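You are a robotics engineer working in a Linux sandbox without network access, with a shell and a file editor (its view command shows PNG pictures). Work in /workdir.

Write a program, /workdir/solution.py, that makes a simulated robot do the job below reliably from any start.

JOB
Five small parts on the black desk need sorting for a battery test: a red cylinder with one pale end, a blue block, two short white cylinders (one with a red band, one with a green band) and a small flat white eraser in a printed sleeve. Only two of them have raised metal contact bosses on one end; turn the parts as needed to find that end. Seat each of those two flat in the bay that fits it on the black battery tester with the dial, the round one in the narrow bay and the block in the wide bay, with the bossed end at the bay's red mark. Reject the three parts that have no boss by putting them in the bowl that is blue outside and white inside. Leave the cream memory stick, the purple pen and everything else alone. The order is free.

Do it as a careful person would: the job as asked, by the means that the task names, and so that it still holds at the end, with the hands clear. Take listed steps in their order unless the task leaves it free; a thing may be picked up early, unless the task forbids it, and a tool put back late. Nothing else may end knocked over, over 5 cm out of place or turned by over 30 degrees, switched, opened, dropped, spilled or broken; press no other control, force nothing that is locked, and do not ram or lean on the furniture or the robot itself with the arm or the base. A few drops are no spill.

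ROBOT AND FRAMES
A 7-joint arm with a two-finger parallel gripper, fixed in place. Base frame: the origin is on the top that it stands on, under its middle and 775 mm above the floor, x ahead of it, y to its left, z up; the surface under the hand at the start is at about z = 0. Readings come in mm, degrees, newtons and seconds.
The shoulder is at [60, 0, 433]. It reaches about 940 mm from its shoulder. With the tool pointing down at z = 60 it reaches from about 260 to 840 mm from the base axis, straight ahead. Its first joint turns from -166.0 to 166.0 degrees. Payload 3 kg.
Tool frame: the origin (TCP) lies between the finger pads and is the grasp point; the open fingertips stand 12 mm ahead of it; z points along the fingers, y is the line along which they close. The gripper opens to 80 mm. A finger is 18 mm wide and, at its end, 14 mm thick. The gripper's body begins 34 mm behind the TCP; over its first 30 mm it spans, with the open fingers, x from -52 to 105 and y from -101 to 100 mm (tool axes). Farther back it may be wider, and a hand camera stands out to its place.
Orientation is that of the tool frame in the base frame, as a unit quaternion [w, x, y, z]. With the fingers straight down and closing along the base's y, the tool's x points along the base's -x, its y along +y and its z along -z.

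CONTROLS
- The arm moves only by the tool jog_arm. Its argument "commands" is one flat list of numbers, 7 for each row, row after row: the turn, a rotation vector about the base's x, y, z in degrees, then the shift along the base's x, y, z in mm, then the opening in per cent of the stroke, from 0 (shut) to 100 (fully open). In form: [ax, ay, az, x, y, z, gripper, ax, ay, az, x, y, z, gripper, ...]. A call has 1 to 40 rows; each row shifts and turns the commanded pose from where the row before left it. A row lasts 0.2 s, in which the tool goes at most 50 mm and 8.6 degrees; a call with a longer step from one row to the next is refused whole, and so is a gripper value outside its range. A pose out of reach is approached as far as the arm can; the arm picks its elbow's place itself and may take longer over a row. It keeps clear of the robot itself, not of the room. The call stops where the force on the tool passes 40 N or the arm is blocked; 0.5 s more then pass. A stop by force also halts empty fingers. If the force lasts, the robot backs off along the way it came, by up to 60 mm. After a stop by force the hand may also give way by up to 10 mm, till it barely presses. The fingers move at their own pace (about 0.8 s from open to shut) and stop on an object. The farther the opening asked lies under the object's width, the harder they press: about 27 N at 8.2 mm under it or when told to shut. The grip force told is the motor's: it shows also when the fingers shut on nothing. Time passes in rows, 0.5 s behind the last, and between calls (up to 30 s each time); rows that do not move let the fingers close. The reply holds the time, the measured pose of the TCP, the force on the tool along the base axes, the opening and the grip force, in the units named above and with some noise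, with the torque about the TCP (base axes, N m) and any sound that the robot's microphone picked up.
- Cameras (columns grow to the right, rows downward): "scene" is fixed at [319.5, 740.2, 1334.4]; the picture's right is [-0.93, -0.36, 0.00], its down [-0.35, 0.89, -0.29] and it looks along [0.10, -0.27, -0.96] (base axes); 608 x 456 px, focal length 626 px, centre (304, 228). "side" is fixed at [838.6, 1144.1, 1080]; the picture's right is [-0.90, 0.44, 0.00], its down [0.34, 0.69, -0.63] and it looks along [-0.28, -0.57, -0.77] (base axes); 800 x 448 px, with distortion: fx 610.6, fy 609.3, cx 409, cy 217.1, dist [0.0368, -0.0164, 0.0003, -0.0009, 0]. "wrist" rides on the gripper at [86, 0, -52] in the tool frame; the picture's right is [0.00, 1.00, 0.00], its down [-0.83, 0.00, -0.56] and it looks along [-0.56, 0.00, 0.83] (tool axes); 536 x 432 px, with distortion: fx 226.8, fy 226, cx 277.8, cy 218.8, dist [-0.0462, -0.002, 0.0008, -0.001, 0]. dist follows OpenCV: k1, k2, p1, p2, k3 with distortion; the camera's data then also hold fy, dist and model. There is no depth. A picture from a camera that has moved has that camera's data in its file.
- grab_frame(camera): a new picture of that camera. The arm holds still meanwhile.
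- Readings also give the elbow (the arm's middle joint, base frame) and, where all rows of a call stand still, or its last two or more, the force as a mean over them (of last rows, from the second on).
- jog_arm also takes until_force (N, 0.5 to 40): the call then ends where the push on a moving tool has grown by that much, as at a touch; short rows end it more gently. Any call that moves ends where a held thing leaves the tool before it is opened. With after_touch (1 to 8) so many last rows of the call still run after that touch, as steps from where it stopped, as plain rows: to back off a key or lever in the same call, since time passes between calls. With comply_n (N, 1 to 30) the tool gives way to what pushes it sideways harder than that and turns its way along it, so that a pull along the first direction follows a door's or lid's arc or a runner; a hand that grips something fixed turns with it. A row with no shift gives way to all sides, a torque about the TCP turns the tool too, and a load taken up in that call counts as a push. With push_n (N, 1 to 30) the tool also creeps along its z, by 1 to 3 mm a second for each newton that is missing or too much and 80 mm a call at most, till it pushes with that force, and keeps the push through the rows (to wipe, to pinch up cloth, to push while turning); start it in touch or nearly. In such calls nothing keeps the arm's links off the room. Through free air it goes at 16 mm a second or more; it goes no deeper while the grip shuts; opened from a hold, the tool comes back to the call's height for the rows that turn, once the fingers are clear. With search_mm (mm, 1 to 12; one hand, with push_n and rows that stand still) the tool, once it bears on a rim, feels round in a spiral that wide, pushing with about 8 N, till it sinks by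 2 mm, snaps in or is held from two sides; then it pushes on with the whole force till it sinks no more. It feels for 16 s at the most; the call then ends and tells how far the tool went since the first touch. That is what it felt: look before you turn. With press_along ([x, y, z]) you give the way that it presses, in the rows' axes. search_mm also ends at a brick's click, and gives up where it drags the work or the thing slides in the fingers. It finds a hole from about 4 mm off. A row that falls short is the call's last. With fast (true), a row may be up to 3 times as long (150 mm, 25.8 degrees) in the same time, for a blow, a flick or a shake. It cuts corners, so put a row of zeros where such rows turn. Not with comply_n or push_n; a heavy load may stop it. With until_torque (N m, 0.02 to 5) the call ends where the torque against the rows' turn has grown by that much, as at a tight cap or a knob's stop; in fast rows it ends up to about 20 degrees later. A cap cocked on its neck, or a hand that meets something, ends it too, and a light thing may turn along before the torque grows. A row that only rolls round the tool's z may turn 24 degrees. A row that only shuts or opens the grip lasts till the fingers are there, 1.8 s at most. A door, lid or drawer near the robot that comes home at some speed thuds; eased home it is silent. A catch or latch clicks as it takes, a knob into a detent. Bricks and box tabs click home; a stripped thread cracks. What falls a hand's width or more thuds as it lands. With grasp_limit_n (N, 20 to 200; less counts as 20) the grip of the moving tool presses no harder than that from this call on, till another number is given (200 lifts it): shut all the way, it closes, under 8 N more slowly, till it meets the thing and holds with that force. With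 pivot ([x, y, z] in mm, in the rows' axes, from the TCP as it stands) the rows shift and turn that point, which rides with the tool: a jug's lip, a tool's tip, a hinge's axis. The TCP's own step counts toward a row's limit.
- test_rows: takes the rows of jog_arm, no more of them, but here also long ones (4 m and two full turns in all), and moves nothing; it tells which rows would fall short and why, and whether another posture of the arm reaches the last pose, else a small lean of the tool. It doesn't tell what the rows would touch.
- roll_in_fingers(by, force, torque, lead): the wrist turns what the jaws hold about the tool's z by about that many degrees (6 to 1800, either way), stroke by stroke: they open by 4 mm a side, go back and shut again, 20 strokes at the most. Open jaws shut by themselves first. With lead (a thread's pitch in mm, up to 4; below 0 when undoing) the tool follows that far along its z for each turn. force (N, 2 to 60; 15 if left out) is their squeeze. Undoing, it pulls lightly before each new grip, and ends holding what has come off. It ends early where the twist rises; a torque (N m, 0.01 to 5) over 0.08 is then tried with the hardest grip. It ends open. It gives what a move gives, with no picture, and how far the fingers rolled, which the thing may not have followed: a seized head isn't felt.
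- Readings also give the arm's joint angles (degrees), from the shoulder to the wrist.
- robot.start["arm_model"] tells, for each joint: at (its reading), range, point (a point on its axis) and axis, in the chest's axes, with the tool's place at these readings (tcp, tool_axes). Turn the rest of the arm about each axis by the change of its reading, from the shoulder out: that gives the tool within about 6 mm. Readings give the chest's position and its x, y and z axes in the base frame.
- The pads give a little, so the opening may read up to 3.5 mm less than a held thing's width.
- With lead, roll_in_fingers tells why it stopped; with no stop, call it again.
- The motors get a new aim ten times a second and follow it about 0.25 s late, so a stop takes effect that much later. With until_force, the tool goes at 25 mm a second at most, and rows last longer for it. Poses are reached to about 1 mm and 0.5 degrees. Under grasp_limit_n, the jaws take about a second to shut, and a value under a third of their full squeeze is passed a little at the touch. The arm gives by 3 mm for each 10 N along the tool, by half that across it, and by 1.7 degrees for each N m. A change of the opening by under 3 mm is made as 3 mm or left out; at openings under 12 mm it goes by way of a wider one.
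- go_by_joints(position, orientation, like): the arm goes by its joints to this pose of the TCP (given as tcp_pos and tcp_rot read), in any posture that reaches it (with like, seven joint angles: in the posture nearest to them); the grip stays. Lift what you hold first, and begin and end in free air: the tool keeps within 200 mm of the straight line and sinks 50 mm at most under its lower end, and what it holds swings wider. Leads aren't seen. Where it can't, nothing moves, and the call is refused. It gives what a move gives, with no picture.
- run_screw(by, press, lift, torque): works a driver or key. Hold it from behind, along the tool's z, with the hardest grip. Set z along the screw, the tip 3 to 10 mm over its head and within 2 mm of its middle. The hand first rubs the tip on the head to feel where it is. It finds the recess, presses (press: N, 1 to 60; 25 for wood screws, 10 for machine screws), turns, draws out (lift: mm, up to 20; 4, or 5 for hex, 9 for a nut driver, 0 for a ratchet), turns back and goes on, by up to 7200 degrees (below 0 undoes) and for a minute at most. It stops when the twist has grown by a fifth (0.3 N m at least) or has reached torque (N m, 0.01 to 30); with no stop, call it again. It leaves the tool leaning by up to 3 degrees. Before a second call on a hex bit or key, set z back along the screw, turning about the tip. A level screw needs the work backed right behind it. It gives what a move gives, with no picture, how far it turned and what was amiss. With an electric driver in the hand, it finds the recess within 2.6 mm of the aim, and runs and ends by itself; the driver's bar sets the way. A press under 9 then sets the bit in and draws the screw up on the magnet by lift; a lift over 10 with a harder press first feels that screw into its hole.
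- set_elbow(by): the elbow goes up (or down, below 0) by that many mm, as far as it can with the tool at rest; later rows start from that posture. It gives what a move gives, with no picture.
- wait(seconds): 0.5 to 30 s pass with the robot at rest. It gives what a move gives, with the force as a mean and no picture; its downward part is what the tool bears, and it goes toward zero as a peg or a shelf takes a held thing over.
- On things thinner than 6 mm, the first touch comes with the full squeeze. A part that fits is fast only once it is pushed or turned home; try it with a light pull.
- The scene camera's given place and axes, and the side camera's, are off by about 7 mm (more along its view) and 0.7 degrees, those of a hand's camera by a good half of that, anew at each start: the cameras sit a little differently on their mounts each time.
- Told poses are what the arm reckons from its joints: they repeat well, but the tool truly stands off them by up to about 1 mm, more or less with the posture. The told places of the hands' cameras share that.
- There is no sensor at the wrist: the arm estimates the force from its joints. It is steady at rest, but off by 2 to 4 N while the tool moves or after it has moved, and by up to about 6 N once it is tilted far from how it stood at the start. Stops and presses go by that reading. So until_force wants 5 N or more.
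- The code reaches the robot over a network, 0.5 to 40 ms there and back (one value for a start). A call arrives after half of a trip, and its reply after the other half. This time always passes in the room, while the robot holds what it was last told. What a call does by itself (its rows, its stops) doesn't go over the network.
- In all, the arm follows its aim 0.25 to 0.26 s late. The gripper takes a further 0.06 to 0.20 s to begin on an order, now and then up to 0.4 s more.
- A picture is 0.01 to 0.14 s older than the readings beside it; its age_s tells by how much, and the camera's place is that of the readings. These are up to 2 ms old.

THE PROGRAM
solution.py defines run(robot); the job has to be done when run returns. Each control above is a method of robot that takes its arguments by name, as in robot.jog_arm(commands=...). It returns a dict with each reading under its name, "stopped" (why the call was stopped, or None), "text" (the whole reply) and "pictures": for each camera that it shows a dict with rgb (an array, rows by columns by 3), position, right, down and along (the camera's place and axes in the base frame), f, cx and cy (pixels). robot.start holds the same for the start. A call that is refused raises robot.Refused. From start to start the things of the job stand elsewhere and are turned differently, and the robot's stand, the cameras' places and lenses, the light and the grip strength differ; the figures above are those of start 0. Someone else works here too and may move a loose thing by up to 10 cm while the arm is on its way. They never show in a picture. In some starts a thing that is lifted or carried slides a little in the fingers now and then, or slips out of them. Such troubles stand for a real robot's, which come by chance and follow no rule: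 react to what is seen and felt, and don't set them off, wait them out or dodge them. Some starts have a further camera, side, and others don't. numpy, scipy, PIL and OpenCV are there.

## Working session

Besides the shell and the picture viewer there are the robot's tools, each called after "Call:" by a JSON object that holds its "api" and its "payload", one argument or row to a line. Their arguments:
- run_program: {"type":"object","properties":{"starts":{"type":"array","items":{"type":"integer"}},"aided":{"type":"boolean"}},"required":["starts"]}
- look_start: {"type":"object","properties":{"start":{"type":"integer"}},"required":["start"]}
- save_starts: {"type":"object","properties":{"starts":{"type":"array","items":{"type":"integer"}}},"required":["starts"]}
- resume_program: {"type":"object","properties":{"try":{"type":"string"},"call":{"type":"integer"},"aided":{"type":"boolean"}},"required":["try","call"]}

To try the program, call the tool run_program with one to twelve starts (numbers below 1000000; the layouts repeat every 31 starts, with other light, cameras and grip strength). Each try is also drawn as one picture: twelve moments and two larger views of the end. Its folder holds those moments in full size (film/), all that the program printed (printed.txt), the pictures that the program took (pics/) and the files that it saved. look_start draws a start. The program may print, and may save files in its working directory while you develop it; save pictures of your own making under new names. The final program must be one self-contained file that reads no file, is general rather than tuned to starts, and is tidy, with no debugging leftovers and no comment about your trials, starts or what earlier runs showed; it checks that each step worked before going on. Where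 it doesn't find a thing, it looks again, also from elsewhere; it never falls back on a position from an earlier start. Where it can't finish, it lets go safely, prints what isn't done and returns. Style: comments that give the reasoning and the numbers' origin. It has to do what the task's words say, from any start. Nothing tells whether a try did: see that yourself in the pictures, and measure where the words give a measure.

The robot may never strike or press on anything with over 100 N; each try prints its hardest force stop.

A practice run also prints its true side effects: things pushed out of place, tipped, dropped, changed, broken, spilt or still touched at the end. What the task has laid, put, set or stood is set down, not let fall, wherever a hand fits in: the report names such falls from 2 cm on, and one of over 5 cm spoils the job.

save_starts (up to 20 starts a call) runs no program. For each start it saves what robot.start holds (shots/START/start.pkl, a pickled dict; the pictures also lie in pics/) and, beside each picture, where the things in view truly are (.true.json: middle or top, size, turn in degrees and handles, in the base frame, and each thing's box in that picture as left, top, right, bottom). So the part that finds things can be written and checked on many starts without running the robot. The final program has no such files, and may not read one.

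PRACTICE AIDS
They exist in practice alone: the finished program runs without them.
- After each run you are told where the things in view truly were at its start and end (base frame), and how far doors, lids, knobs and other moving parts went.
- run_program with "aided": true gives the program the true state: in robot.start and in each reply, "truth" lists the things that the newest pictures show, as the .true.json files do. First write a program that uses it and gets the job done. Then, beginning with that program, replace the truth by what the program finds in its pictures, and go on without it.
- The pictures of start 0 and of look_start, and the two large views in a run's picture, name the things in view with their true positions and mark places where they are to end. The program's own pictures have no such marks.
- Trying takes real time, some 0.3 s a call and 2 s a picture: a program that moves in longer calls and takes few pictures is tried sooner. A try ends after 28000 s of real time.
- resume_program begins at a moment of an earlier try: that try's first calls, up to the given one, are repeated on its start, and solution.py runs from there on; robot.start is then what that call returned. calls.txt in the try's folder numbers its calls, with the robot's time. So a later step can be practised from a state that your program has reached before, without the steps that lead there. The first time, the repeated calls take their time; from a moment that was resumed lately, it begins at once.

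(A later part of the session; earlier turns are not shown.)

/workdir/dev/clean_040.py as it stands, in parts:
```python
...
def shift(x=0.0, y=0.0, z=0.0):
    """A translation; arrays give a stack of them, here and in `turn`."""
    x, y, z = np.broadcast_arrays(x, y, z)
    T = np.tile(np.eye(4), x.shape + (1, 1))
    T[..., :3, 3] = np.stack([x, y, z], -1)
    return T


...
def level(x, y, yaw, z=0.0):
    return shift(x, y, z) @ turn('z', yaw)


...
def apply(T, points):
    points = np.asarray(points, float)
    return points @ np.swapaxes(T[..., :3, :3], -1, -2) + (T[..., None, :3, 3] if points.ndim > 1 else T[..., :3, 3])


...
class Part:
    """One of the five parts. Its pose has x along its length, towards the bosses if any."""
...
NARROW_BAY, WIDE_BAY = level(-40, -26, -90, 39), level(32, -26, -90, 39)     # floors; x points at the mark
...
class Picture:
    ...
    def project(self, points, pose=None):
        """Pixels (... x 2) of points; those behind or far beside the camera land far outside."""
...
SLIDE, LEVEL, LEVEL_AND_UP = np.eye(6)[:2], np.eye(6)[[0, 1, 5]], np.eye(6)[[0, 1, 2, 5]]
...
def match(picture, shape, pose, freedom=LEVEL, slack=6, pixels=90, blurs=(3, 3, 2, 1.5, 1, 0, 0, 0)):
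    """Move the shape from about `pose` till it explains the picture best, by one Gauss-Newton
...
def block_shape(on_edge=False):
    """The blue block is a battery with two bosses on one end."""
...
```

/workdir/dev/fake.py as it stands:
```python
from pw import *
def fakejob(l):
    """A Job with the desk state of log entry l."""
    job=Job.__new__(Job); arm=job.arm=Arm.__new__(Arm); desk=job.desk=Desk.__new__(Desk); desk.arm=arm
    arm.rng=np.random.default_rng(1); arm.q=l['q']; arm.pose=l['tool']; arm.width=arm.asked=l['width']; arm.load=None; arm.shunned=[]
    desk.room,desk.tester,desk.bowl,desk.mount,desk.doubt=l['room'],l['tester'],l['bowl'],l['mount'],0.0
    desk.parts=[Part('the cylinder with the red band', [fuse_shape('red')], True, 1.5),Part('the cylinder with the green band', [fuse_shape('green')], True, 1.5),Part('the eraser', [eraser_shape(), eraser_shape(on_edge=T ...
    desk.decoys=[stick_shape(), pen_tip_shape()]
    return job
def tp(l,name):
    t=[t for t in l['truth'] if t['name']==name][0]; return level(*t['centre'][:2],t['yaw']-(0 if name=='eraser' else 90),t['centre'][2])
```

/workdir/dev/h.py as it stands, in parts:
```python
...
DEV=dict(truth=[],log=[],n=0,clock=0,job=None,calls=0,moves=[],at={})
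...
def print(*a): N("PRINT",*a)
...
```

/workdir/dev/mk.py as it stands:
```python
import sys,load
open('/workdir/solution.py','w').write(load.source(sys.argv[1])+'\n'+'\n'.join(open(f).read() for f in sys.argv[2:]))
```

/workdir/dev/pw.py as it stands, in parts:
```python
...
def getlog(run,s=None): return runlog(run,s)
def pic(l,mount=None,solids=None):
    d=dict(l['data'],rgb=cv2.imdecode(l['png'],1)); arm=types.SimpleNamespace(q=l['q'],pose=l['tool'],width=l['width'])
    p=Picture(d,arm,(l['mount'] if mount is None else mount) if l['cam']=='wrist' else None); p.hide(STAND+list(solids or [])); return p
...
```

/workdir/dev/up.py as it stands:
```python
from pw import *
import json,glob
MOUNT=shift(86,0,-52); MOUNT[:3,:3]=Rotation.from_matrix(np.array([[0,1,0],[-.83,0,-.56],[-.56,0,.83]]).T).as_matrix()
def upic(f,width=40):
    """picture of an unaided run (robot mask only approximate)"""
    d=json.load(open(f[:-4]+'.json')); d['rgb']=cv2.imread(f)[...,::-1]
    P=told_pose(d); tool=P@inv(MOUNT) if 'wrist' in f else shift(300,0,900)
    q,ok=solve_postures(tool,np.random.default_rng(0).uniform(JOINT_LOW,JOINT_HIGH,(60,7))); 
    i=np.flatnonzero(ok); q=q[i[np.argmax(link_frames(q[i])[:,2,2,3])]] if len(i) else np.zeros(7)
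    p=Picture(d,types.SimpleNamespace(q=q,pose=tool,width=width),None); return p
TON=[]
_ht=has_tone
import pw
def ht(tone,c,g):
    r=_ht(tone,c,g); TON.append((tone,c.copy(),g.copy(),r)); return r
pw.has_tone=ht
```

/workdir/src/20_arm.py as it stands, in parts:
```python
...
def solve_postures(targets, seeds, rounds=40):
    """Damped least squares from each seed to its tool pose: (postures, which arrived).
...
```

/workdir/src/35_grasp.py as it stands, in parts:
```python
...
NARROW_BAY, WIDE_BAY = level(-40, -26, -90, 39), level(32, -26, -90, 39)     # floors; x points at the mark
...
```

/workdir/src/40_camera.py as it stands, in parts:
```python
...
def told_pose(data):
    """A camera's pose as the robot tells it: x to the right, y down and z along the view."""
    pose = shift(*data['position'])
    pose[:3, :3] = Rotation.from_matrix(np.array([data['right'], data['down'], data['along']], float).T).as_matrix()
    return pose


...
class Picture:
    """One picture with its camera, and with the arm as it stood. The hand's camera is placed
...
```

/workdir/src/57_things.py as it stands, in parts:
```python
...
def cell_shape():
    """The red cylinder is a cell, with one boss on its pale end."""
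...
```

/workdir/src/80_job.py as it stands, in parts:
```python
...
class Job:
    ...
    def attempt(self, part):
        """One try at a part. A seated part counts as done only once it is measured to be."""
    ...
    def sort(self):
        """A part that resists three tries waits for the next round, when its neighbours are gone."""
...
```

View /workdir/dev/o.png

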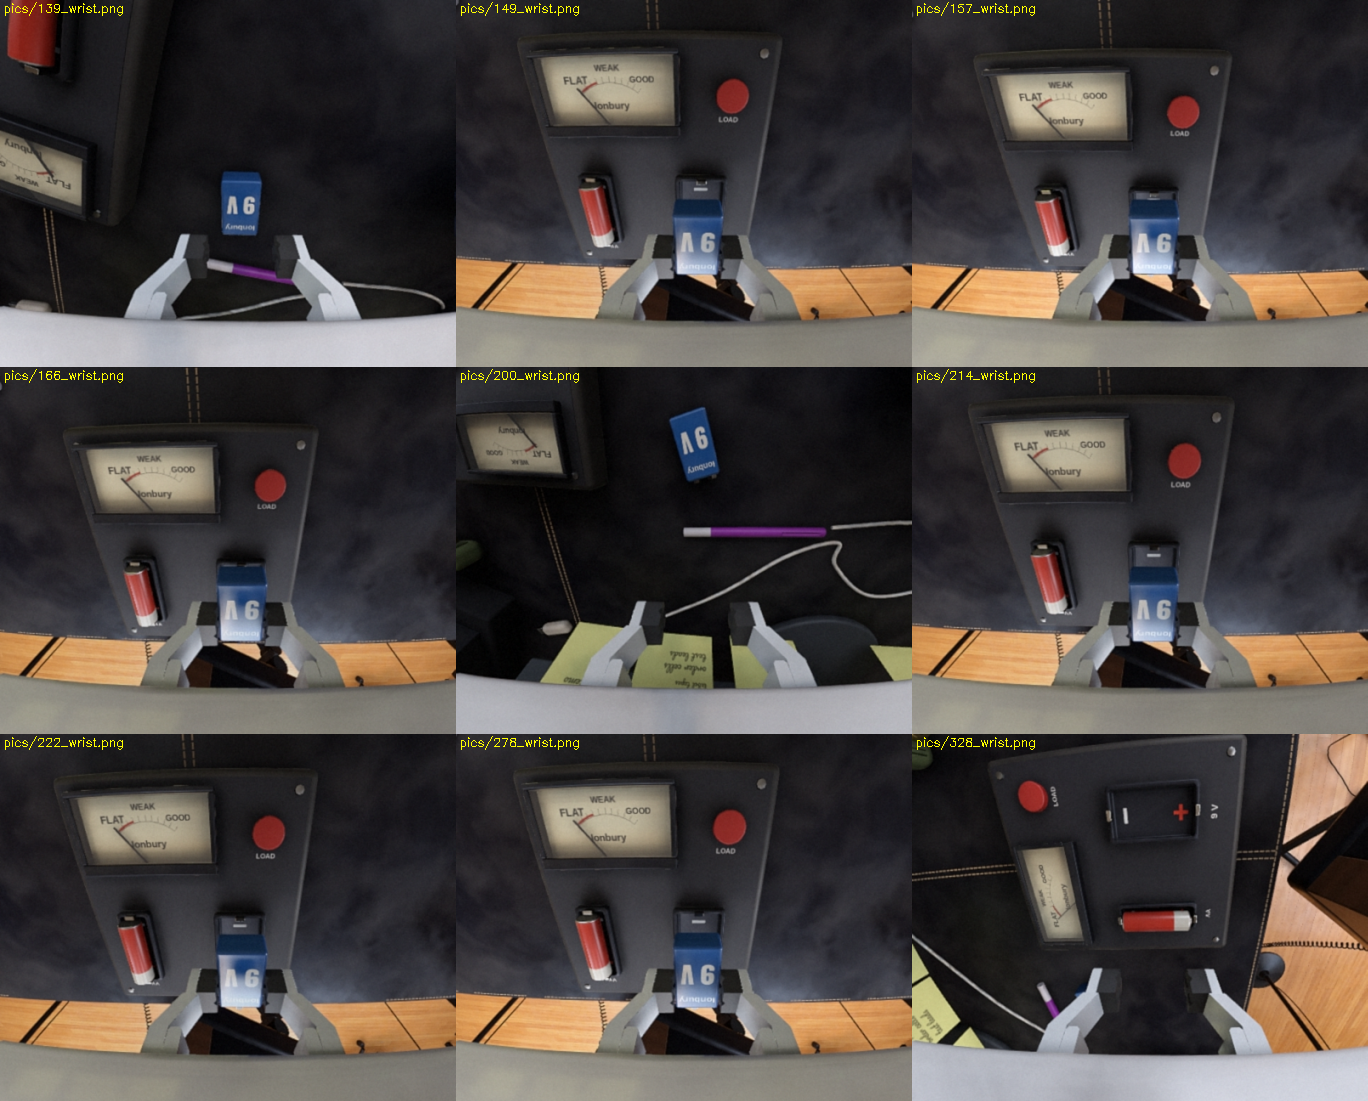

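```bash
cd /workdir; cat > solution.py <<'E'
import numpy as np
from scipy.spatial.transform import Rotation as R
def run(robot):
    s=robot.start
    r=robot.grab_frame(camera='wrist')
    M=R.from_quat(np.roll(s['tcp_rot'],-1)).as_matrix()
    print(s['tcp_pos'],M[:,2].round(2),M[:,1].round(2),s['width'],s['grip_force'],s['wrist_force'],s['stopped'])
    for t in r['truth']:
        if 'nine' in t['name']: print(t, ((np.array(t.get('centre',t.get('top')))-s['tcp_pos'])@M).round(1))
E
```

```text
(no output)
```

Call:
{"api": "resume_program", "payload": {
  "try": "049_start403",
  "call": 129,
  "aided": true
}}

```text
start 403: the program ran to its end; ended at 267 s after 1 calls; force stops 0; side effects: block blue is still touched; picture: runs/050_start403/film.png
truly, at the start (base frame, mm): aa cell middle [526.0, 565.0, 7.0], turned 25.0 degrees; tester cell bay top [434.0, 443.0, 37.0], turned -135.0 degrees; nine volt battery middle [566.0, 464.0, 9.0], turned 65.0 degrees; tester nine volt bay top [383.0, 392.0, 37.0], turned -135.0 degrees; cartridge fuse middle [595.0, 537.0, 5.0], turned -135.0 degrees; cereal bowl middle [629.0, 658.0, 34.0], turned -135.0 degrees; cartridge fuse middle [442.0, 553.0, 5.0], turned -115.0 degrees; eraser middle [562.0, 221.0, 4.0], turned -99.0 degrees; battery tester button middle [427.0, 325.0, 38.0], slid to -0.0 (shut 0.0, open 3.0); battery tester middle [424.0, 396.0, 23.0], turned -135.0 degrees
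truly, at the end (base frame, mm): aa cell middle [435.0, 443.0, 46.0], turned -136.0 degrees; tester cell bay top [434.0, 443.0, 37.0], turned -135.0 degrees; nine volt battery middle [390.0, 386.0, 54.0], turned -135.0 degrees; tester nine volt bay top [383.0, 392.0, 37.0], turned -135.0 degrees; cartridge fuse middle [636.0, 680.0, 13.0], turned 74.0 degrees; cereal bowl middle [629.0, 658.0, 34.0], turned -135.0 degrees; cartridge fuse middle [628.0, 643.0, 13.0], turned -32.0 degrees; eraser middle [614.0, 657.0, 12.0], turned -125.0 degrees; battery tester middle [424.0, 396.0, 23.0], turned -135.0 degrees; battery tester button middle [427.0, 325.0, 38.0], slid to -0.0 (shut 0.0, open 3.0); battery tester needle middle [478.0, 387.0, 37.0], turned to -0.0 degrees (shut 0.0, open 76.0); pocket camera middle [456.0, 194.0, 21.0], turned -129.0 degrees; right desk drawer middle [296.0, 235.0, -87.0], slid to 0.0 (shut 0.0, open 312.0); sticky note middle [641.0, 274.0, 69.0], turned -135.0 degrees; pen middle [653.0, 460.0, 5.0], turned -129.0 degrees; memory stick middle [604.0, 170.0, 7.0], turned -115.0 degrees
truly, parts that move: battery tester button slides from 0 (shut) to 3 (open) mm: -0 at the start, -0 to -0 on the way, -0 at the end; right desk drawer slides from 0 (shut) to 312 (open) mm: 0 at the start, 0 to 0 on the way, 0 at the end; middle desk drawer slides from 0 (shut) to 312 (open) mm: 0 at the start, 0 to 0 on the way, 0 at the end; piano a sharp one key slides from 0 (shut) to 9 (open) mm: -0 at the start, -0 to -0 on the way, -0 at the end; piano a one key slides from 0 (shut) to 9 (open) mm: -0 at the start, -0 to -0 on the way, -0 at the end; piano b one key slides from 0 (shut) to 9 (open) mm: -0 at the start, -0 to -0 on the way, -0 at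 the end; battery tester needle turns from 0 (shut) to 76 (open) degrees: -0 at the start, -0 to -0 on the way, -0 at the end
[386.8, 387.3, 67.8] [ 0.1  -0.09 -0.99] [-0.7  -0.71 -0.  ] 25.4 20.0 [-2.1, -0.3, 0.6] stopped in row 4: the force on the tool changed by as much as was asked; the commanded pose now lies on the row's line, as far along as the tool got
{'name': 'nine volt battery', 'centre': [390.0, 386.0, 54.0], 'size': [26.0, 17.0, 48.0], 'yaw': -135.0, 'tilt': 92, 'foot_top_z': [45.0, 63.0]} [ 1.4 -1.3 14.1]
{'name': 'tester nine volt bay', 'top': [383.0, 392.0, 37.0], 'size': [29.0, 52.0], 'yaw': -135.0} [-10.   -0.6  29.8]
```

```bash
cd /workdir/dev; cp clean_040.py ../solution.py; ls ../runs/049_start403/pics/*wrist.png | tail -14 | xargs -n1 basename | tr '\n' ' '; cat > t30.py <<'E'
from up import *
part=Part('b',[block_shape()],False,1.5,WIDE_BAY)
ims=[]
for n in (149,157,214,278):
    p=upic('/workdir/runs/049_start403/pics/%d_wrist.png'%n,25.4)
    c=apply(p.tool,[1.4,0,14.1]); X=level(*c[:2],135,c[2])
    hues=copy(p); blurred=cv2.GaussianBlur(p.rgb,(0,0),0.7); hues.rgb,hues.hidden=500*blurred/(blurred.sum(-1,keepdims=True)+100),p.robot
    for nm,q in (('hue',hues),('rgb',p)):
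        r=[match(q,part.shape,X@shift(g),SLIDE,blurs=(1,0,0,0)) for g in np.arange(-10.5,11,3)]
        print(n,nm,' '.join('%.1f:%.3f/%.2f'%((inv(X)@m.pose)[0,3],m.quality,m.overlap) for m in r))
    for q in (p,hues):
        u,v=p.project(c).astype(int); k=4
        im=cv2.resize(np.clip(q.rgb*(1 if q is p else 1.2),0,255).astype(np.uint8)[v-65:v+55,u-45:u+45],None,fx=k,fy=k,interpolation=cv2.INTER_CUBIC)
        hid=cv2.resize(p.robot[v-65:v+55,u-45:u+45].astype(np.uint8),None,fx=k,fy=k)>0; im[hid]//=2
        if n in (149,214):
          for T,col in ((X,(0,255,0)),(X@shift(9),(255,0,0))):
            for _,s in part.shape.faces[-5:]:
                cv2.polylines(im,[((p.project(apply(T,part.shape.corners[s]))-[u-45,v-65]+.4)*k*16).astype(np.int32)],True,col,1,cv2.LINE_AA,4)
        ims.append(im)
cv2.imwrite('o.png',np.vstack([np.hstack(ims[0::2]),np.hstack(ims[1::2])])[...,::-1])
E
python3 t30.py; grep -l "find_slide" *.py
```

```text
287_wrist.png 295_wrist.png 303_wrist.png 312_wrist.png 328_wrist.png 331_wrist.png 333_wrist.png 336_wrist.png 346_wrist.png 354_wrist.png 356_wrist.png 358_wrist.png 361_wrist.png 363_wrist.png 149 hue -9.9:0.294/0.71 -6.1:0.656/0.71 -3.5:0.729/0.78 -1.7:0.705/0.82 1.4:0.613/0.80 5.2:0.515/0.72 8.0:0.517/0.67 9.7:0.471/0.67
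149 rgb -9.8:0.042/0.69 -6.3:0.630/0.65 -4.4:0.668/0.69 -2.5:0.672/0.70 1.5:0.635/0.65 5.3:0.683/0.63 8.1:0.704/0.63 10.1:0.684/0.62
157 hue -11.0:0.341/0.77 -6.6:0.267/0.74 -2.7:0.681/0.76 -1.3:0.730/0.81 0.7:0.687/0.82 4.6:0.584/0.75 7.9:0.533/0.71 10.4:0.470/0.71
157 rgb -10.6:-0.345/0.74 -6.9:0.129/0.72 -3.5:0.645/0.57 -1.3:0.702/0.68 1.3:0.699/0.66 5.2:0.713/0.64 8.1:0.718/0.64 10.3:0.709/0.62
214 hue -9.9:0.288/0.72 -6.3:0.668/0.69 -3.3:0.717/0.79 -1.6:0.703/0.82 1.2:0.626/0.82 4.5:0.521/0.73 8.0:0.513/0.68 9.7:0.471/0.67
214 rgb -9.7:0.035/0.67 -6.5:0.632/0.64 -4.4:0.665/0.66 -2.3:0.679/0.70 1.9:0.638/0.66 5.0:0.686/0.63 8.1:0.707/0.62 10.1:0.687/0.62
278 hue -10.2:0.362/0.70 -6.2:0.639/0.71 -3.6:0.701/0.79 -1.5:0.664/0.82 2.0:0.566/0.80 5.1:0.493/0.73 7.5:0.469/0.69 9.6:0.398/0.68
278 rgb -9.6:0.062/0.70 -6.8:0.593/0.69 -4.5:0.624/0.69 -2.7:0.624/0.70 2.2:0.576/0.64 5.3:0.621/0.62 8.1:0.644/0.62 10.3:0.613/0.52
clean_022.py
clean_028.py
clean_037.py
clean_040.py
clean_049.py
h.py
```

View /workdir/dev/o.png

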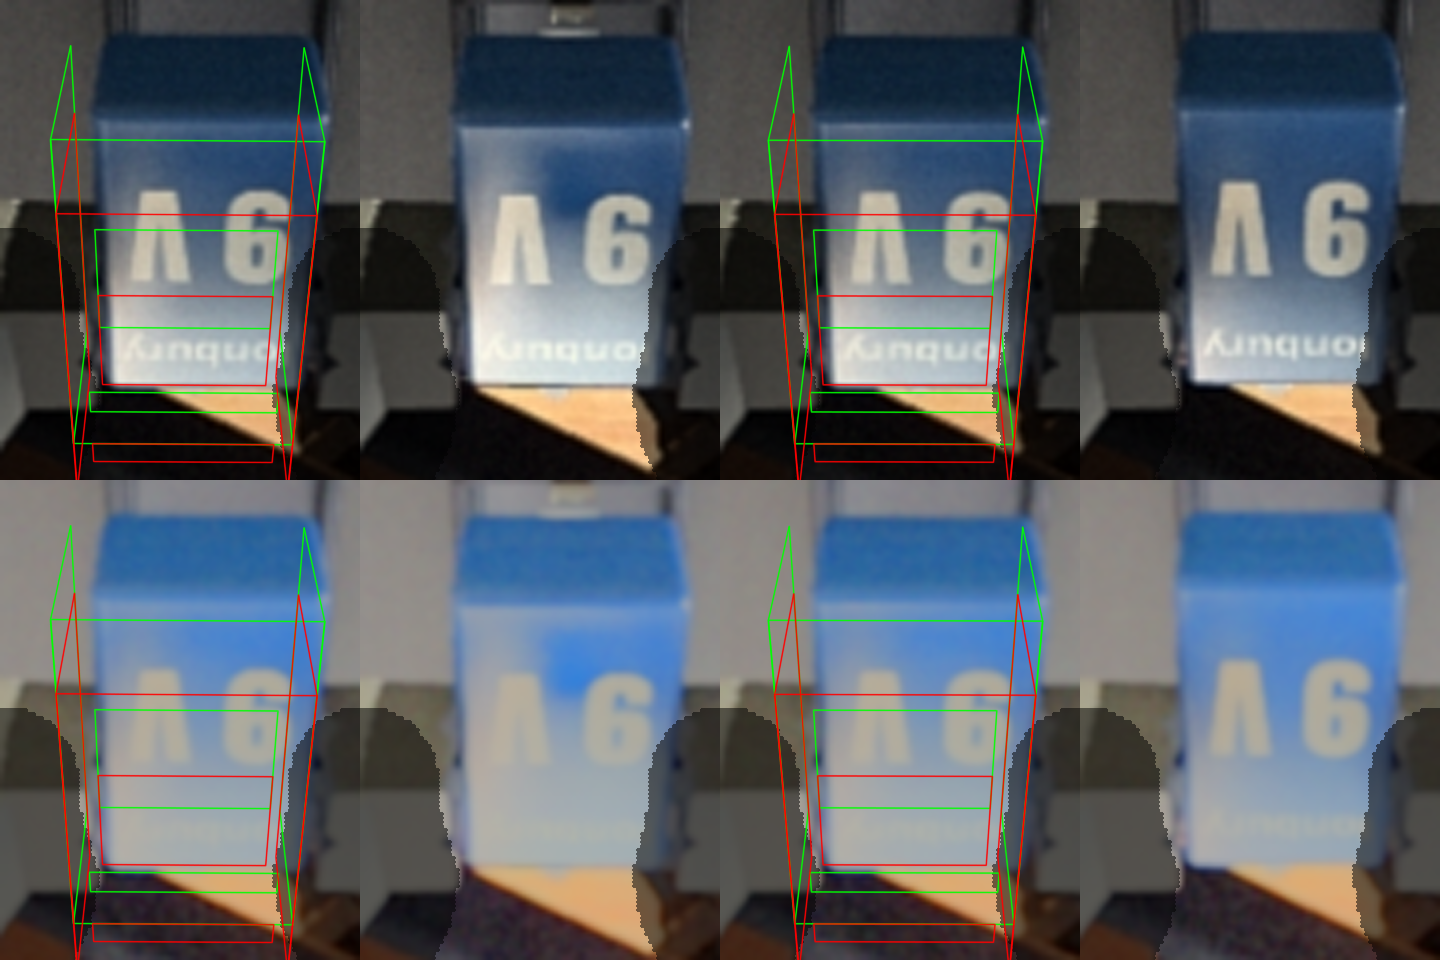

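```bash
cd /workdir/dev; cat > onlyb.py <<'E'
_js=Job.sort
def js(s):
    for p in s.desk.parts: p.done=p.name!='the blue block'
    s.attempt(s.desk.parts[4])
Job.sort=js
_fs=find_slide
def find_slide(pic,p,h):
    DEV['log'][-1]['hold']=h; return _fs(pic,p,h)
E
python3 mk.py 99 h.py onlyb.py
```

```text
(no output)
```

Call:
{"api": "run_program", "payload": {
  "starts": [403],
  "aided": true
}}

```text
start 403: the program ran to its end; ended at 130 s after 67 calls; force stops 0; side effects: none; picture: runs/051_start403/film.png
truly, at the start (base frame, mm): aa cell middle [526.0, 565.0, 7.0], turned 25.0 degrees; tester cell bay top [434.0, 443.0, 37.0], turned -135.0 degrees; nine volt battery middle [566.0, 464.0, 9.0], turned 65.0 degrees; tester nine volt bay top [383.0, 392.0, 37.0], turned -135.0 degrees; cartridge fuse middle [595.0, 537.0, 5.0], turned -135.0 degrees; cereal bowl middle [629.0, 658.0, 34.0], turned -135.0 degrees; cartridge fuse middle [442.0, 553.0, 5.0], turned -115.0 degrees; eraser middle [562.0, 221.0, 4.0], turned -99.0 degrees; battery tester button middle [427.0, 325.0, 38.0], slid to -0.0 (shut 0.0, open 3.0); battery tester middle [424.0, 396.0, 23.0], turned -135.0 degrees
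truly, at the end (base frame, mm): aa cell middle [526.0, 565.0, 7.0], turned 25.0 degrees; tester cell bay top [434.0, 443.0, 37.0], turned -135.0 degrees; nine volt battery middle [383.0, 393.0, 48.0], turned -135.0 degrees; tester nine volt bay top [383.0, 392.0, 37.0], turned -135.0 degrees; cartridge fuse middle [595.0, 537.0, 5.0], turned -135.0 degrees; cereal bowl middle [629.0, 658.0, 34.0], turned -135.0 degrees; cartridge fuse middle [442.0, 553.0, 5.0], turned -115.0 degrees; eraser middle [562.0, 221.0, 4.0], turned -99.0 degrees; battery tester middle [424.0, 396.0, 23.0], turned -135.0 degrees; battery tester button middle [427.0, 325.0, 38.0], slid to -0.0 (shut 0.0, open 3.0); pen middle [653.0, 460.0, 5.0], turned -129.0 degrees; sticky note middle [641.0, 274.0, 69.0], turned -135.0 degrees; sticky note middle [696.0, 330.0, 70.0], turned -135.0 degrees; pocket camera middle [456.0, 194.0, 21.0], turned -129.0 degrees; white charging cord middle [733.0, 459.0, 2.0]; sticky note middle [764.0, 397.0, 62.0], turned -135.0 degrees
truly, parts that move: battery tester button slides from 0 (shut) to 3 (open) mm: -0 at the start, -0 to -0 on the way, -0 at the end; right desk drawer slides from 0 (shut) to 312 (open) mm: 0 at the start, 0 to 0 on the way, 0 at the end; camera record button slides from 0 (shut) to 3 (open) mm: -0 at the start, -0 to -0 on the way, -0 at the end; battery tester needle turns from 0 (shut) to 76 (open) degrees: -0 at the start, -0 to -0 on the way, -0 at the end; middle desk drawer slides from 0 (shut) to 312 (open) mm: 0 at the start, 0 to 0 on the way, 0 at the end
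```

```bash
cd /workdir/dev; cut -c1-170 ../runs/051_start403/notes.txt | tail -42
```

```text
[0|0s] room0 [-5.5 -7.4] -0.6deg
[5|7s] seek_tester #3 [-3.3  0.6] 0.2deg
[5|7s] seek_bowl #3 [-325.  -40.    0.]
[13|21s] fit_marks #7 27/27 [ 0.9 -2.2] -0.1deg
[15|25s] fit_notes #8 doubt 0.0 end [-0.7 -5.9] -0.6deg
[17|28s] fit_notes #9 doubt 0.0 end [-0.7 -4.8] -0.6deg
[17|28s] scan #9 eraser:1.81@24,226,3 block:1.75@-148,55,8 cylinder:1.77@-190,-45,7 green:1.64@-122,-94,5 red:1.64@-219,23,5
[17|28s] scan #9 eraser:1.78@47,219,3 green:1.77@-100,-95,5
[17|28s] scan #9 eraser:1.94@27,225,3 block:1.83@-145,54,8 cylinder:1.88@-187,-46,7 red:1.87@-217,22,5 green:1.86@-119,-96,5
[17|28s] get_bearings room [-3.1 -4.8] -0.6deg doubt 0.0 tester [ 0.9 -2.2] -0.1deg leads [2, 1, 1, 1, 1]
[17|28s] ===== the blue block
[19|48s] scan #10 eraser:1.91@28,224,3 block:1.90@-145,53,8 cylinder:1.73@-187,-46,7 green:1.76@-119,-97,5 cylinder:1.56@-190,-54,7 eraser:1.90@28,224,3
[19|48s] measure_on_level True err [-1.8  0.7 -0.5] -0deg tilt 90 clutter 0
[23|71s] drift #11 moved 0.3 unseen 0 err [-1.8  1.  -0.5] -0deg tilt 90
[28|77s] pick x [3.2 2.4] gap 25 width 25.4
[31|87s] go x [-0.  -0.   0.   0.6] gap 40
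[32|87s] find_slide #12 0.9 -> err [1.7 0.  2. ] -0deg tilt 88
[32|87s] fit_marks #12 6/6 [ 0.4 -2. ] 0.0deg
[35|90s] jog missing 2.4
[38|94s] go x [-0.   0.  -0.2  0.3] gap 40
[39|94s] find_slide #13 0.6 -> err [2.1 0.4 2.1] -0deg tilt 88
[39|94s] fit_marks #13 6/6 [ 0.8 -2.2] 0.1deg
[42|97s] STOPPED jog_arm stopped in row 5: the force on the tool  [-1.6, -1.3, 0.5] [380.9, 393.7, 65.9]
[43|98s] jog missing 3.5
[44|99s] jog missing 3.8
[46|103s] go x [ 0.  -0.1  0.5 -1.2] gap 40
[47|103s] find_slide #14 0.4 -> err [2.1 0.4 4.2] 0deg tilt 89
[47|103s] fit_marks #14 6/6 [ 0.9 -2.3] -0.0deg
[50|106s] STOPPED jog_arm stopped in row 5: the force on the tool  [-1.3, -0.1, 1.2] [381.2, 394.2, 65.0]
[51|107s] STOPPED jog_arm stopped in row 2: the force on the tool  [-1.3, -1.0, 0.6] [380.8, 393.7, 64.9]
[51|107s] jog missing 3.6
[54|112s] go x [ 0.1 -0.  -2.4  0.2] gap 40
[55|112s] find_slide #15 -0.0 -> err [2. 1. 4.] 0deg tilt 90
[55|112s] fit_marks #15 6/6 [ 0.8 -2.3] -0.0deg
[58|115s] jog missing 3.5
[60|117s] jog missing 3.7
[63|121s] fit_marks #16 4/5 [ 0.  -1.9] -0.2deg
[65|124s] fit_marks #17 5/5 [ 0.5 -2.3] 0.2deg
[65|124s] measure_on_tester True err [2.4 0.6 0.4] 1deg tilt 90
[65|124s] is_seated True ends [ 0.9 -0.8  0.6  0.9 -0.5  1.1] true (array([ 0.7, -0.6,  9. ]), 0, 90, [39.0, 56.0])
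[67|130s] PRINT Not done: the red cylinder is not known to be in its bay.
[67|130s] END cpu 60
```

```bash
cd /workdir/dev; cat > t30.py <<'E'
from up import *
G=getlog('051',403); l=[l for l in G['log'] if l['n']==12][0]
told=inv(l['tool'])@told_pose(l['data']); print(told[:3,3],l['mount'][:3,3], inv(l['hold'])[:3,3])
def upic2(f):
    d=json.load(open(f[:-4]+'.json')); d['rgb']=cv2.imread(f)[...,::-1]
    tool=told_pose(d)@inv(told); q,ok=solve_postures(tool,[l['q']])
    return Picture(d,types.SimpleNamespace(q=q[0],pose=tool,width=25.4),l['mount'])
part=Part('b',[block_shape()],False,1.5,WIDE_BAY)
if __name__=='__main__':
  ims=[]
  for n in (149,157,214,278):
    p=upic2('/workdir/runs/049_start403/pics/%d_wrist.png'%n)
    c=apply(p.tool,[1.4,0,14.1]); X=level(*c[:2],135,c[2]); print('tool',p.tool[:3,3],p.tool[:3,2].round(2))
    hues=copy(p); blurred=cv2.GaussianBlur(p.rgb,(0,0),0.7); hues.rgb,hues.hidden=500*blurred/(blurred.sum(-1,keepdims=True)+100),p.robot
    for nm,q in (('hue',hues),('rgb',p)):
        r=[match(q,part.shape,X@shift(g),SLIDE,blurs=(1,0,0,0)) for g in np.arange(-10.5,11,3)]
        print(n,nm,' '.join('%.1f:%.3f/%.2f'%((inv(X)@m.pose)[0,3],m.quality,m.overlap) for m in r))
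    u,v=p.project(c).astype(int); k=3
    im=cv2.resize(np.clip(p.rgb,0,255).astype(np.uint8)[v-65:v+55,u-45:u+45],None,fx=k,fy=k,interpolation=cv2.INTER_CUBIC)
    for T,col in ((X,(0,255,0)),):
        for _,s in part.shape.faces[-5:]:
            cv2.polylines(im,[((p.project(apply(T,part.shape.corners[s]))-[u-45,v-65]+.4)*k*16).astype(np.int32)],True,col,1,cv2.LINE_AA,4)
    ims.append(im)
  cv2.imwrite('o.png',np.hstack(ims)[...,::-1])
E
python3 t30.py
```

```text
[ 86.12   0.69 -51.28] [ 89.48  -1.68 -63.23] [ 0.35 -0.   13.34]
tool [383.07 394.98  83.62] [ 0.09 -0.09 -0.99]
149 hue -11.2:0.281/0.65 -7.3:0.338/0.67 -4.9:0.326/0.68 0.7:0.490/0.83 3.6:0.640/0.89 4.2:0.682/0.89 6.0:0.756/0.83 11.8:0.757/0.74
149 rgb -11.1:-0.482/0.68 -7.5:-0.561/0.71 -3.6:-0.684/0.70 -0.4:-0.455/0.77 3.1:0.308/0.87 4.7:0.703/0.84 7.6:0.754/0.72 11.7:0.774/0.74
tool [387.64 387.52  83.42] [ 0.1  -0.09 -0.99]
157 hue -10.1:0.538/0.70 -8.6:0.475/0.68 -5.7:0.262/0.66 -0.1:0.308/0.80 3.8:0.642/0.88 4.7:0.650/0.90 5.7:0.595/0.86 11.8:0.749/0.76
157 rgb -10.1:-0.253/0.69 -8.0:-0.632/0.68 -5.1:-1.555/0.68 -0.8:-0.942/0.76 3.1:0.013/0.87 5.2:0.279/0.87 7.4:0.623/0.77 12.2:0.784/0.71
tool [381.51 394.15  83.95] [ 0.09 -0.09 -0.99]
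214 hue -11.1:0.262/0.66 -7.3:0.323/0.66 -4.8:0.319/0.68 0.6:0.487/0.83 3.7:0.641/0.93 4.4:0.680/0.90 5.9:0.758/0.84 11.5:0.756/0.75
214 rgb -11.2:-0.504/0.66 -7.7:-0.696/0.70 -3.7:-0.816/0.69 -0.4:-0.494/0.79 3.3:0.261/0.86 4.8:0.698/0.84 7.5:0.756/0.72 11.2:0.778/0.74
tool [381.04 395.28  83.69] [ 0.09 -0.09 -0.99]
278 hue -11.1:0.383/0.69 -7.2:0.436/0.70 -4.8:0.413/0.73 0.9:0.611/0.85 3.0:0.679/0.93 3.6:0.682/0.90 7.3:0.685/0.80 12.1:0.733/0.78
278 rgb -11.1:-0.306/0.67 -7.4:-0.197/0.69 -3.6:-0.570/0.71 -0.2:-0.225/0.78 2.8:0.251/0.87 3.8:0.591/0.86 7.7:0.695/0.72 12.1:0.736/0.78
```

View /workdir/dev/o.png

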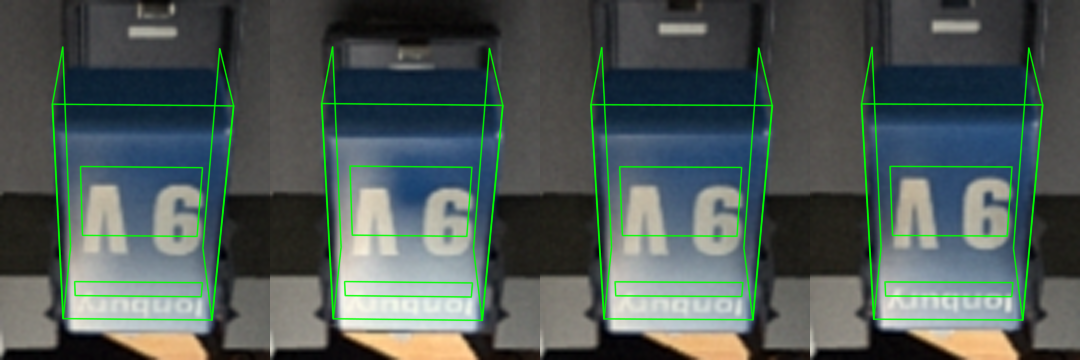

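```bash
cd /workdir/dev; cat > t31.py <<'E'
from fake import *
import glob,re
rows=[]
for f in sorted(glob.glob('/workdir/runs/0[2-5]*_start*/log.pkl')):
    try: G=pickle.load(open(f,'rb'))
    except Exception: continue
    name=f.split('/')[-2]
    if not G['log'] or 'mount' not in G['log'][-1]: continue
    l=G['log'][-1]
    if l['cam']=='wrist':
        told=inv(l['tool'])@told_pose(l['data']); d=(inv(told)@l['mount'])[:3,3]
    else: d=None
    for l in G['log']:
        if l['stack'][-2:]==['seat','picture'] or (len(l['stack'])>2 and 'seat' in l['stack'][-3:] and 'pick' not in l['stack'] and 'view' not in l['stack']):
            rows.append((name,l))
    print(name,d if d is None else d.round(1),end=' | ')
pickle.dump(rows,open('slide_set.pkl','wb')); print(len(rows))
E
python3 t31.py | cut -c1-3800; grep -h "find_slide" ../runs/0[2-4]*/notes.txt | awk '{v=$4; if (v>2.4||v<-2.4) print}' | cut -c1-90 | head -40
```

```text
020_start11 [-2.3  2.9  8.3] | 020_start3 [ 1.3 -1.   4.4] | 020_start39 [-3.1 -0.9 -1.2] | 020_start8 [ 1.6 -0.1 -5.2] | 023_start1 [ 4.4  0.9 -3.5] | 023_start12 [ 3.9  3.8 -0.2] | 023_start14 [ 0.  -1.5  0.2] | 023_start18 [ 2.4  3.1 -5.8] | 023_start20 [-5.7  1.2 -1.6] | 023_start24 [ 1.1 -0.3  4.1] | 023_start28 [3.4 2.  9.5] | 023_start29 [-5.5  1.2 -0.9] | 026_start12 [ 4.3  2.1 -0.7] | 026_start18 [ 1.9  3.7 -5. ] | 026_start20 [-5.9  1.1 -2.2] | 026_start28 [3.4 0.7 9.4] | 026_start29 [-5.2  0.4 -0.7] | 027_start66 [1.8 0.2 6. ] | 027_start67 [-0.4  1.2 -0.6] | 027_start69 [3.3 0.6 6.5] | 027_start71 [ 0.5 -0.9  4. ] | 027_start72 [-1.6  1.4 -0.6] | 027_start77 [-1.8  4.8  3.4] | 027_start78 [-0.5  1.6  2.1] | 027_start79 [0.2 1.7 7.3] | 027_start83 [-4.5  3.7 -0.3] | 027_start90 [ 0.9  2.4 -5. ] | 034_start105 [0.6 2.  3.4] | 035_start1000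 [-1.8  0.5  6.1] | 035_start1005 [-2.2  1.8 -4.6] | 035_start1031 [-3.   2.8 -1.4] | 035_start1036 [-1.1 -0.7 -1.2] | 036_start119 [-0.  -0.1  0. ] | 036_start130 [-1.5 -0.5 -6.7] | 038_start200 [ 7.2 -1.3 -1.7] | 047_start291 [ 2.2 -2.1 -2.9] | 047_start307 [-5.8  5.   8.9] | 047_start322 [ 1.9  2.3 -6.6] | 047_start338 [-1.7  0.4 -3.8] | 047_start353 [-2.6  0.5  2.7] | 047_start369 [ 4.2  1.9 -3.3] | 047_start384 [  0.4  -0.9 -13.4] | 047_start400 [-2.2  1.7 13.5] | 048_start130 [-1.1  0.3 -6.2] | 048_start200 [ 6.9 -0.6 -1.2] | 048_start291 [ 1.1 -0.9 -3. ] | 048_start338 [-1.7  1.1 -3.7] | 048_start369 [ 3.6  1.7 -4. ] | 048_start384 [ -0.   -0.8 -13.8] | 051_start403 [ -1.4   3.2 -11.7] | 88
[96|170s] find_slide #22 -2.6 -> err [-1.4  0.6  1.2] -3deg tilt 80
[128|264s] find_slide #27 -3.0 -> err [ 0.2 -0.1  0.7] -3deg tilt 81
[127|315s] find_slide #30 -2.6 -> err [-0.3  0.7  0.7] -4deg tilt 79
[104|258s] find_slide #22 -3.8 -> err [ 0.8  0.3 -0.3] -3deg tilt 81
[98|252s] find_slide #22 2.6 -> err [ 1.   0.3 -0.3] -3deg tilt 81
```

```bash
cd /workdir/dev; cat > t32.py <<'E'
from t30 import *
from fake import tp
rows=pickle.load(open('slide_set.pkl','rb'))
cell=Part('c',[cell_shape()],True,1.5,NARROW_BAY)
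items=[]
for name,l in rows:
    if l['part'] not in('the red cylinder','the blue block') or l['width']<5: continue
    pt=cell if 'red' in l['part'] else part
    try: X=tp(l,'aa cell' if pt is cell else 'nine volt battery')
    except IndexError: continue
    items.append((name,pt,pic(l),X))
for n in (149,157,214,278):
    p=upic2('/workdir/runs/049_start403/pics/%d_wrist.png'%n); c=apply(p.tool,[1.4,0,14.1]); items.append(('u403',part,p,level(*c[:2],135,c[2])@shift(3)))
out=[]
for name,pt,p,X in items:
    hues=copy(p); blurred=cv2.GaussianBlur(p.rgb,(0,0),0.7); hues.rgb,hues.hidden=500*blurred/(blurred.sum(-1,keepdims=True)+100),p.robot
    r=[match(hues,pt.shape,X@shift(g),SLIDE,blurs=(1,0,0,0)) for g in np.arange(-10.5,11,3)]
    out.append((name,pt.round,np.array([((inv(X)@m.pose)[0,3],m.quality,m.overlap) for m in r if m])))
pickle.dump(out,open('slide_res.pkl','wb'))
for rnd in (True,False):
  for w,pr in ((0,0),(0.5,0),(1,0),(0.5,0.005),(1,0.005),(0.5,0.01)):
    e=np.array([a[np.argmax(a[:,1]+w*a[:,2]-pr*abs(a[:,0])),0] for n,r,a in out if r==rnd])
    print(rnd,w,pr,len(e),'mean %.1f rms %.1f'%(e.mean(),np.sqrt((e**2).mean())),np.sort(e)[[0,1,2,-4,-3,-2,-1]].round(1))
E
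python3 t32.py
```

```text
[ 86.12   0.69 -51.28] [ 89.48  -1.68 -63.23] [ 0.35 -0.   13.34]
True 0 0 39 mean -1.7 rms 2.7 [-5.1 -4.4 -3.8  1.7  1.9  2.3  4. ]
True 0.5 0 39 mean -0.4 rms 2.7 [-4.4 -3.4 -3.4  4.   4.1  4.5  4.9]
True 1 0 39 mean 0.5 rms 3.0 [-4.4 -3.4 -3.2  4.5  4.9  5.3  7.3]
True 0.5 0.005 39 mean -0.3 rms 2.5 [-4.4 -3.4 -3.4  3.   3.2  3.6  4.9]
True 1 0.005 39 mean 0.3 rms 2.7 [-4.4 -3.4 -3.2  4.1  4.5  4.9  5.3]
True 0.5 0.01 39 mean -0.3 rms 2.4 [-4.4 -3.4 -3.4  3.   3.2  3.4  3.6]
False 0 0 53 mean 1.0 rms 3.1 [-1.4 -1.4 -1.2  6.5  8.8  9.1 11.7]
False 0.5 0 53 mean 0.7 rms 2.5 [-1.4 -1.2 -1.2  6.4  6.5  6.5 11.7]
False 1 0 53 mean 0.7 rms 2.5 [-1.4 -1.2 -1.2  6.4  6.5  6.5 11.7]
False 0.5 0.005 53 mean 0.6 rms 2.3 [-1.4 -1.2 -1.2  4.2  6.3  6.4 11.7]
False 1 0.005 53 mean 0.5 rms 1.8 [-1.4 -1.2 -1.2  4.   6.3  6.4  6.5]
False 0.5 0.01 53 mean 0.4 rms 1.7 [-1.2 -1.1 -1.   4.   4.2  6.3  6.4]
```

```bash
cd /workdir/dev; cat > t33.py <<'E'
import pickle,numpy as np
out=pickle.load(open('slide_res.pkl','rb'))
for rnd in (True,False):
  print(' | '.join('%s %s'%(n.replace('_start',':'),' '.join('%.1f'%a[np.argmax(a[:,1]+w*a[:,2]-pr*abs(a[:,0])),0] for w,pr in ((0,0),(0.5,0.01)))) for n,r,a in out if r==rnd))
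E
python3 t33.py; grep -h -A4 "find_slide" ../runs/0[34]*/notes.txt ../runs/027*/notes.txt | grep -E "find_slide|missing" | cut -d']' -f2- | cut -c1-70 | paste - - - | head -24
```

```text
020:11 -3.4 -3.4 | 020:3 -3.4 -3.4 | 020:39 -3.5 3.4 | 020:8 2.3 2.3 | 023:1 -0.3 -0.3 | 023:12 -3.8 3.2 | 023:14 0.9 0.9 | 023:18 -3.0 2.4 | 023:20 -2.8 2.5 | 023:24 -1.6 -1.6 | 023:28 -2.1 -1.0 | 023:29 1.5 1.5 | 026:12 -2.6 -2.6 | 026:18 4.0 3.0 | 026:20 -2.8 2.8 | 026:28 -3.0 -3.0 | 026:29 0.6 0.6 | 027:66 -5.1 3.6 | 027:67 -2.7 -2.1 | 027:69 -3.8 -3.4 | 027:71 -3.4 -2.9 | 027:72 -2.1 -2.1 | 027:77 -0.1 -0.1 | 027:78 1.2 1.2 | 027:79 1.9 1.9 | 027:83 1.7 1.7 | 027:90 -2.4 -2.4 | 034:105 -2.3 1.1 | 036:119 -2.5 -1.4 | 036:130 -1.2 -1.2 | 036:130 -1.1 -1.1 | 038:200 0.9 1.3 | 047:307 -2.6 -2.6 | 047:322 -2.7 2.9 | 047:338 -3.4 -3.2 | 047:353 -4.4 -4.4 | 047:369 -2.7 -2.7 | 047:384 -2.2 -2.2 | 047:400 -2.9 -2.5
020:11 -0.2 -0.2 | 020:3 -0.1 -0.1 | 020:3 -0.3 -0.1 | 020:39 -0.8 -0.8 | 020:8 -0.4 -0.0 | 020:8 0.0 0.0 | 020:8 0.6 0.3 | 023:1 0.7 0.1 | 023:12 -1.4 -1.0 | 023:14 1.5 1.5 | 023:14 0.4 0.4 | 023:18 0.1 -0.0 | 023:20 -0.2 -0.2 | 023:24 -0.2 -0.4 | 023:28 -1.0 -1.0 | 023:29 1.5 1.5 | 026:12 1.3 0.7 | 026:18 0.0 0.0 | 026:20 -0.8 -0.8 | 026:28 -0.8 -0.8 | 026:29 0.5 0.5 | 027:66 0.0 -0.1 | 027:67 -0.2 -0.2 | 027:69 -0.4 -0.4 | 027:69 -1.2 -1.2 | 027:71 -0.7 -0.7 | 027:72 -1.4 -0.7 | 027:77 -0.8 -0.8 | 027:78 1.0 1.0 | 027:79 0.2 0.2 | 027:83 0.4 -0.0 | 027:90 -0.3 -0.3 | 034:105 0.1 0.1 | 036:119 -0.7 -0.7 | 036:119 -0.8 -0.8 | 036:130 0.0 0.0 | 038:200 2.8 1.5 | 047:307 0.7 0.1 | 047:307 -0.3 -0.3 | 047:322 0.7 0.7 | 047:338 -0.2 -0.2 | 047:353 -0.7 -0.7 | 047:369 0.0 0.0 | 047:384 -1.2 -1.1 | 047:400 -0.3 -0.3 | 051:403 6.5 4.0 | 051:403 6.5 4.2 | 051:403 6.3 6.3 | 051:403 6.4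 6.4 | u403 8.8 3.0 | u403 11.7 1.7 | u403 2.9 2.9 | u403 9.1 -0.0
 find_slide #22 -0.3 -> err [ 1.5  0.  -0.7] -3deg tilt 81	 find_slide #27 -0.9 -> err [ 0.2 -0.2 -0.6] 0deg tilt 90	 find_slide #29 -1.2 -> err [-1.   0.7  0.4] -4deg tilt 94
 jog missing 1.4	 jog missing 1.2	 find_slide #43 -0.5 -> err [-0.8  0.9  0. ] 1deg tilt 91
 find_slide #46 0.1 -> err [-0.6  0.1  0.4] 0deg tilt 92	 find_slide #38 -1.0 -> err [-1.  -0.5  3. ] -3deg tilt 87	 find_slide #46 0.8 -> err [-0.8  0.6 -0.4] 1deg tilt 90
 find_slide #52 0.7 -> err [-0.5 -0.7  1.4] 11deg tilt 93	 find_slide #26 -2.0 -> err [2.8 0.3 0.1] -0deg tilt 89	 find_slide #31 -0.3 -> err [ 0.8 -0.3  1.8] 0deg tilt 87
 jog missing 1.7	 find_slide #16 -0.2 -> err [-0.   0.2  1.2] -4deg tilt 80	 find_slide #21 0.8 -> err [0.7 0.1 1.7] 0deg tilt 95
 jog missing 2.9	 find_slide #22 0.7 -> err [ 0.7 -0.   2.2] 0deg tilt 94	 jog missing 2.4
 jog missing 3.0	 find_slide #16 0.6 -> err [-0.6  0.4 -0.2] -3deg tilt 80	 find_slide #21 0.1 -> err [ 0.5 -0.3 -0.2] 0deg tilt 90
 find_slide #22 0.4 -> err [0.2 0.4 0.4] -3deg tilt 79	 find_slide #27 -0.3 -> err [0.1 0.2 0.2] -0deg tilt 90	 find_slide #15 2.2 -> err [-1.9  0.6 -0.3] -3deg tilt 80
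 find_slide #20 -0.3 -> err [-0.7  0.6 -0.3] 0deg tilt 90	 find_slide #62 -2.3 -> err [ 1.9 -0.1  0.1] -3deg tilt 81	 find_slide #67 1.2 -> err [-0.3 -0.   0.6] -0deg tilt 91
 find_slide #18 0.7 -> err [0.5 0.6 0.3] -3deg tilt 80	 find_slide #23 0.1 -> err [-0.9  0.2  0.5] 0deg tilt 90	 find_slide #18 0.4 -> err [0.4 0.6 0.3] -4deg tilt 81
 find_slide #23 0.0 -> err [ 0.3 -0.2  0.5] 0deg tilt 90	 find_slide #29 -1.9 -> err [-1.5 -0.5  1.9] -5deg tilt 78	 jog missing 1.7
 find_slide #34 -1.3 -> err [1.2 0.2 0.6] -0deg tilt 90	 find_slide #22 -3.8 -> err [ 0.8  0.3 -0.3] -3deg tilt 81	 find_slide #27 0.2 -> err [ 0.4 -0.1  1. ] 0deg tilt 92
 find_slide #29 -0.6 -> err [-1.9 -1.3  2.9] -5deg tilt 78	 find_slide #35 0.1 -> err [0.5 0.  1.3] -0deg tilt 96	 jog missing 2.3
 find_slide #36 -0.4 -> err [ 1.1 -1.   3. ] -0deg tilt 100	 jog missing 1.8	 jog missing 1.5
 find_slide #22 2.6 -> err [ 1.   0.3 -0.3] -3deg tilt 81	 find_slide #27 -0.3 -> err [-0.2  0.2  0.2] 0deg tilt 90	 find_slide #22 1.0 -> err [-2.6  1.6 -0.2] -1deg tilt 89
 find_slide #27 1.4 -> err [-1.6  1.2  1.1] -0deg tilt 91	 find_slide #22 0.8 -> err [-0.3  0.7  0.1] 0deg tilt 89	 find_slide #27 -0.9 -> err [-0.4  0.5 -0.5] 0deg tilt 90
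 find_slide #22 -0.6 -> err [ 1.7  0.2 -0.4] -0deg tilt 90	 find_slide #27 0.5 -> err [ 0.8 -0.9  0.4] -0deg tilt 90	 find_slide #23 1.2 -> err [ 1.6 -0.1  0.4] 0deg tilt 88
 find_slide #28 1.5 -> err [ 0.8 -0.7  2.5] -0deg tilt 90	 jog missing 1.8	 find_slide #22 -1.5 -> err [0.8 0.3 2.2] -0deg tilt 87
 find_slide #27 -1.7 -> err [ 0.3 -0.  -1.2] 0deg tilt 90	 find_slide #32 1.0 -> err [-0.1 -0.4 -0.4] -3deg tilt 81	 find_slide #37 -0.4 -> err [-0.3  0.1 -0.7] 0deg tilt 90
```

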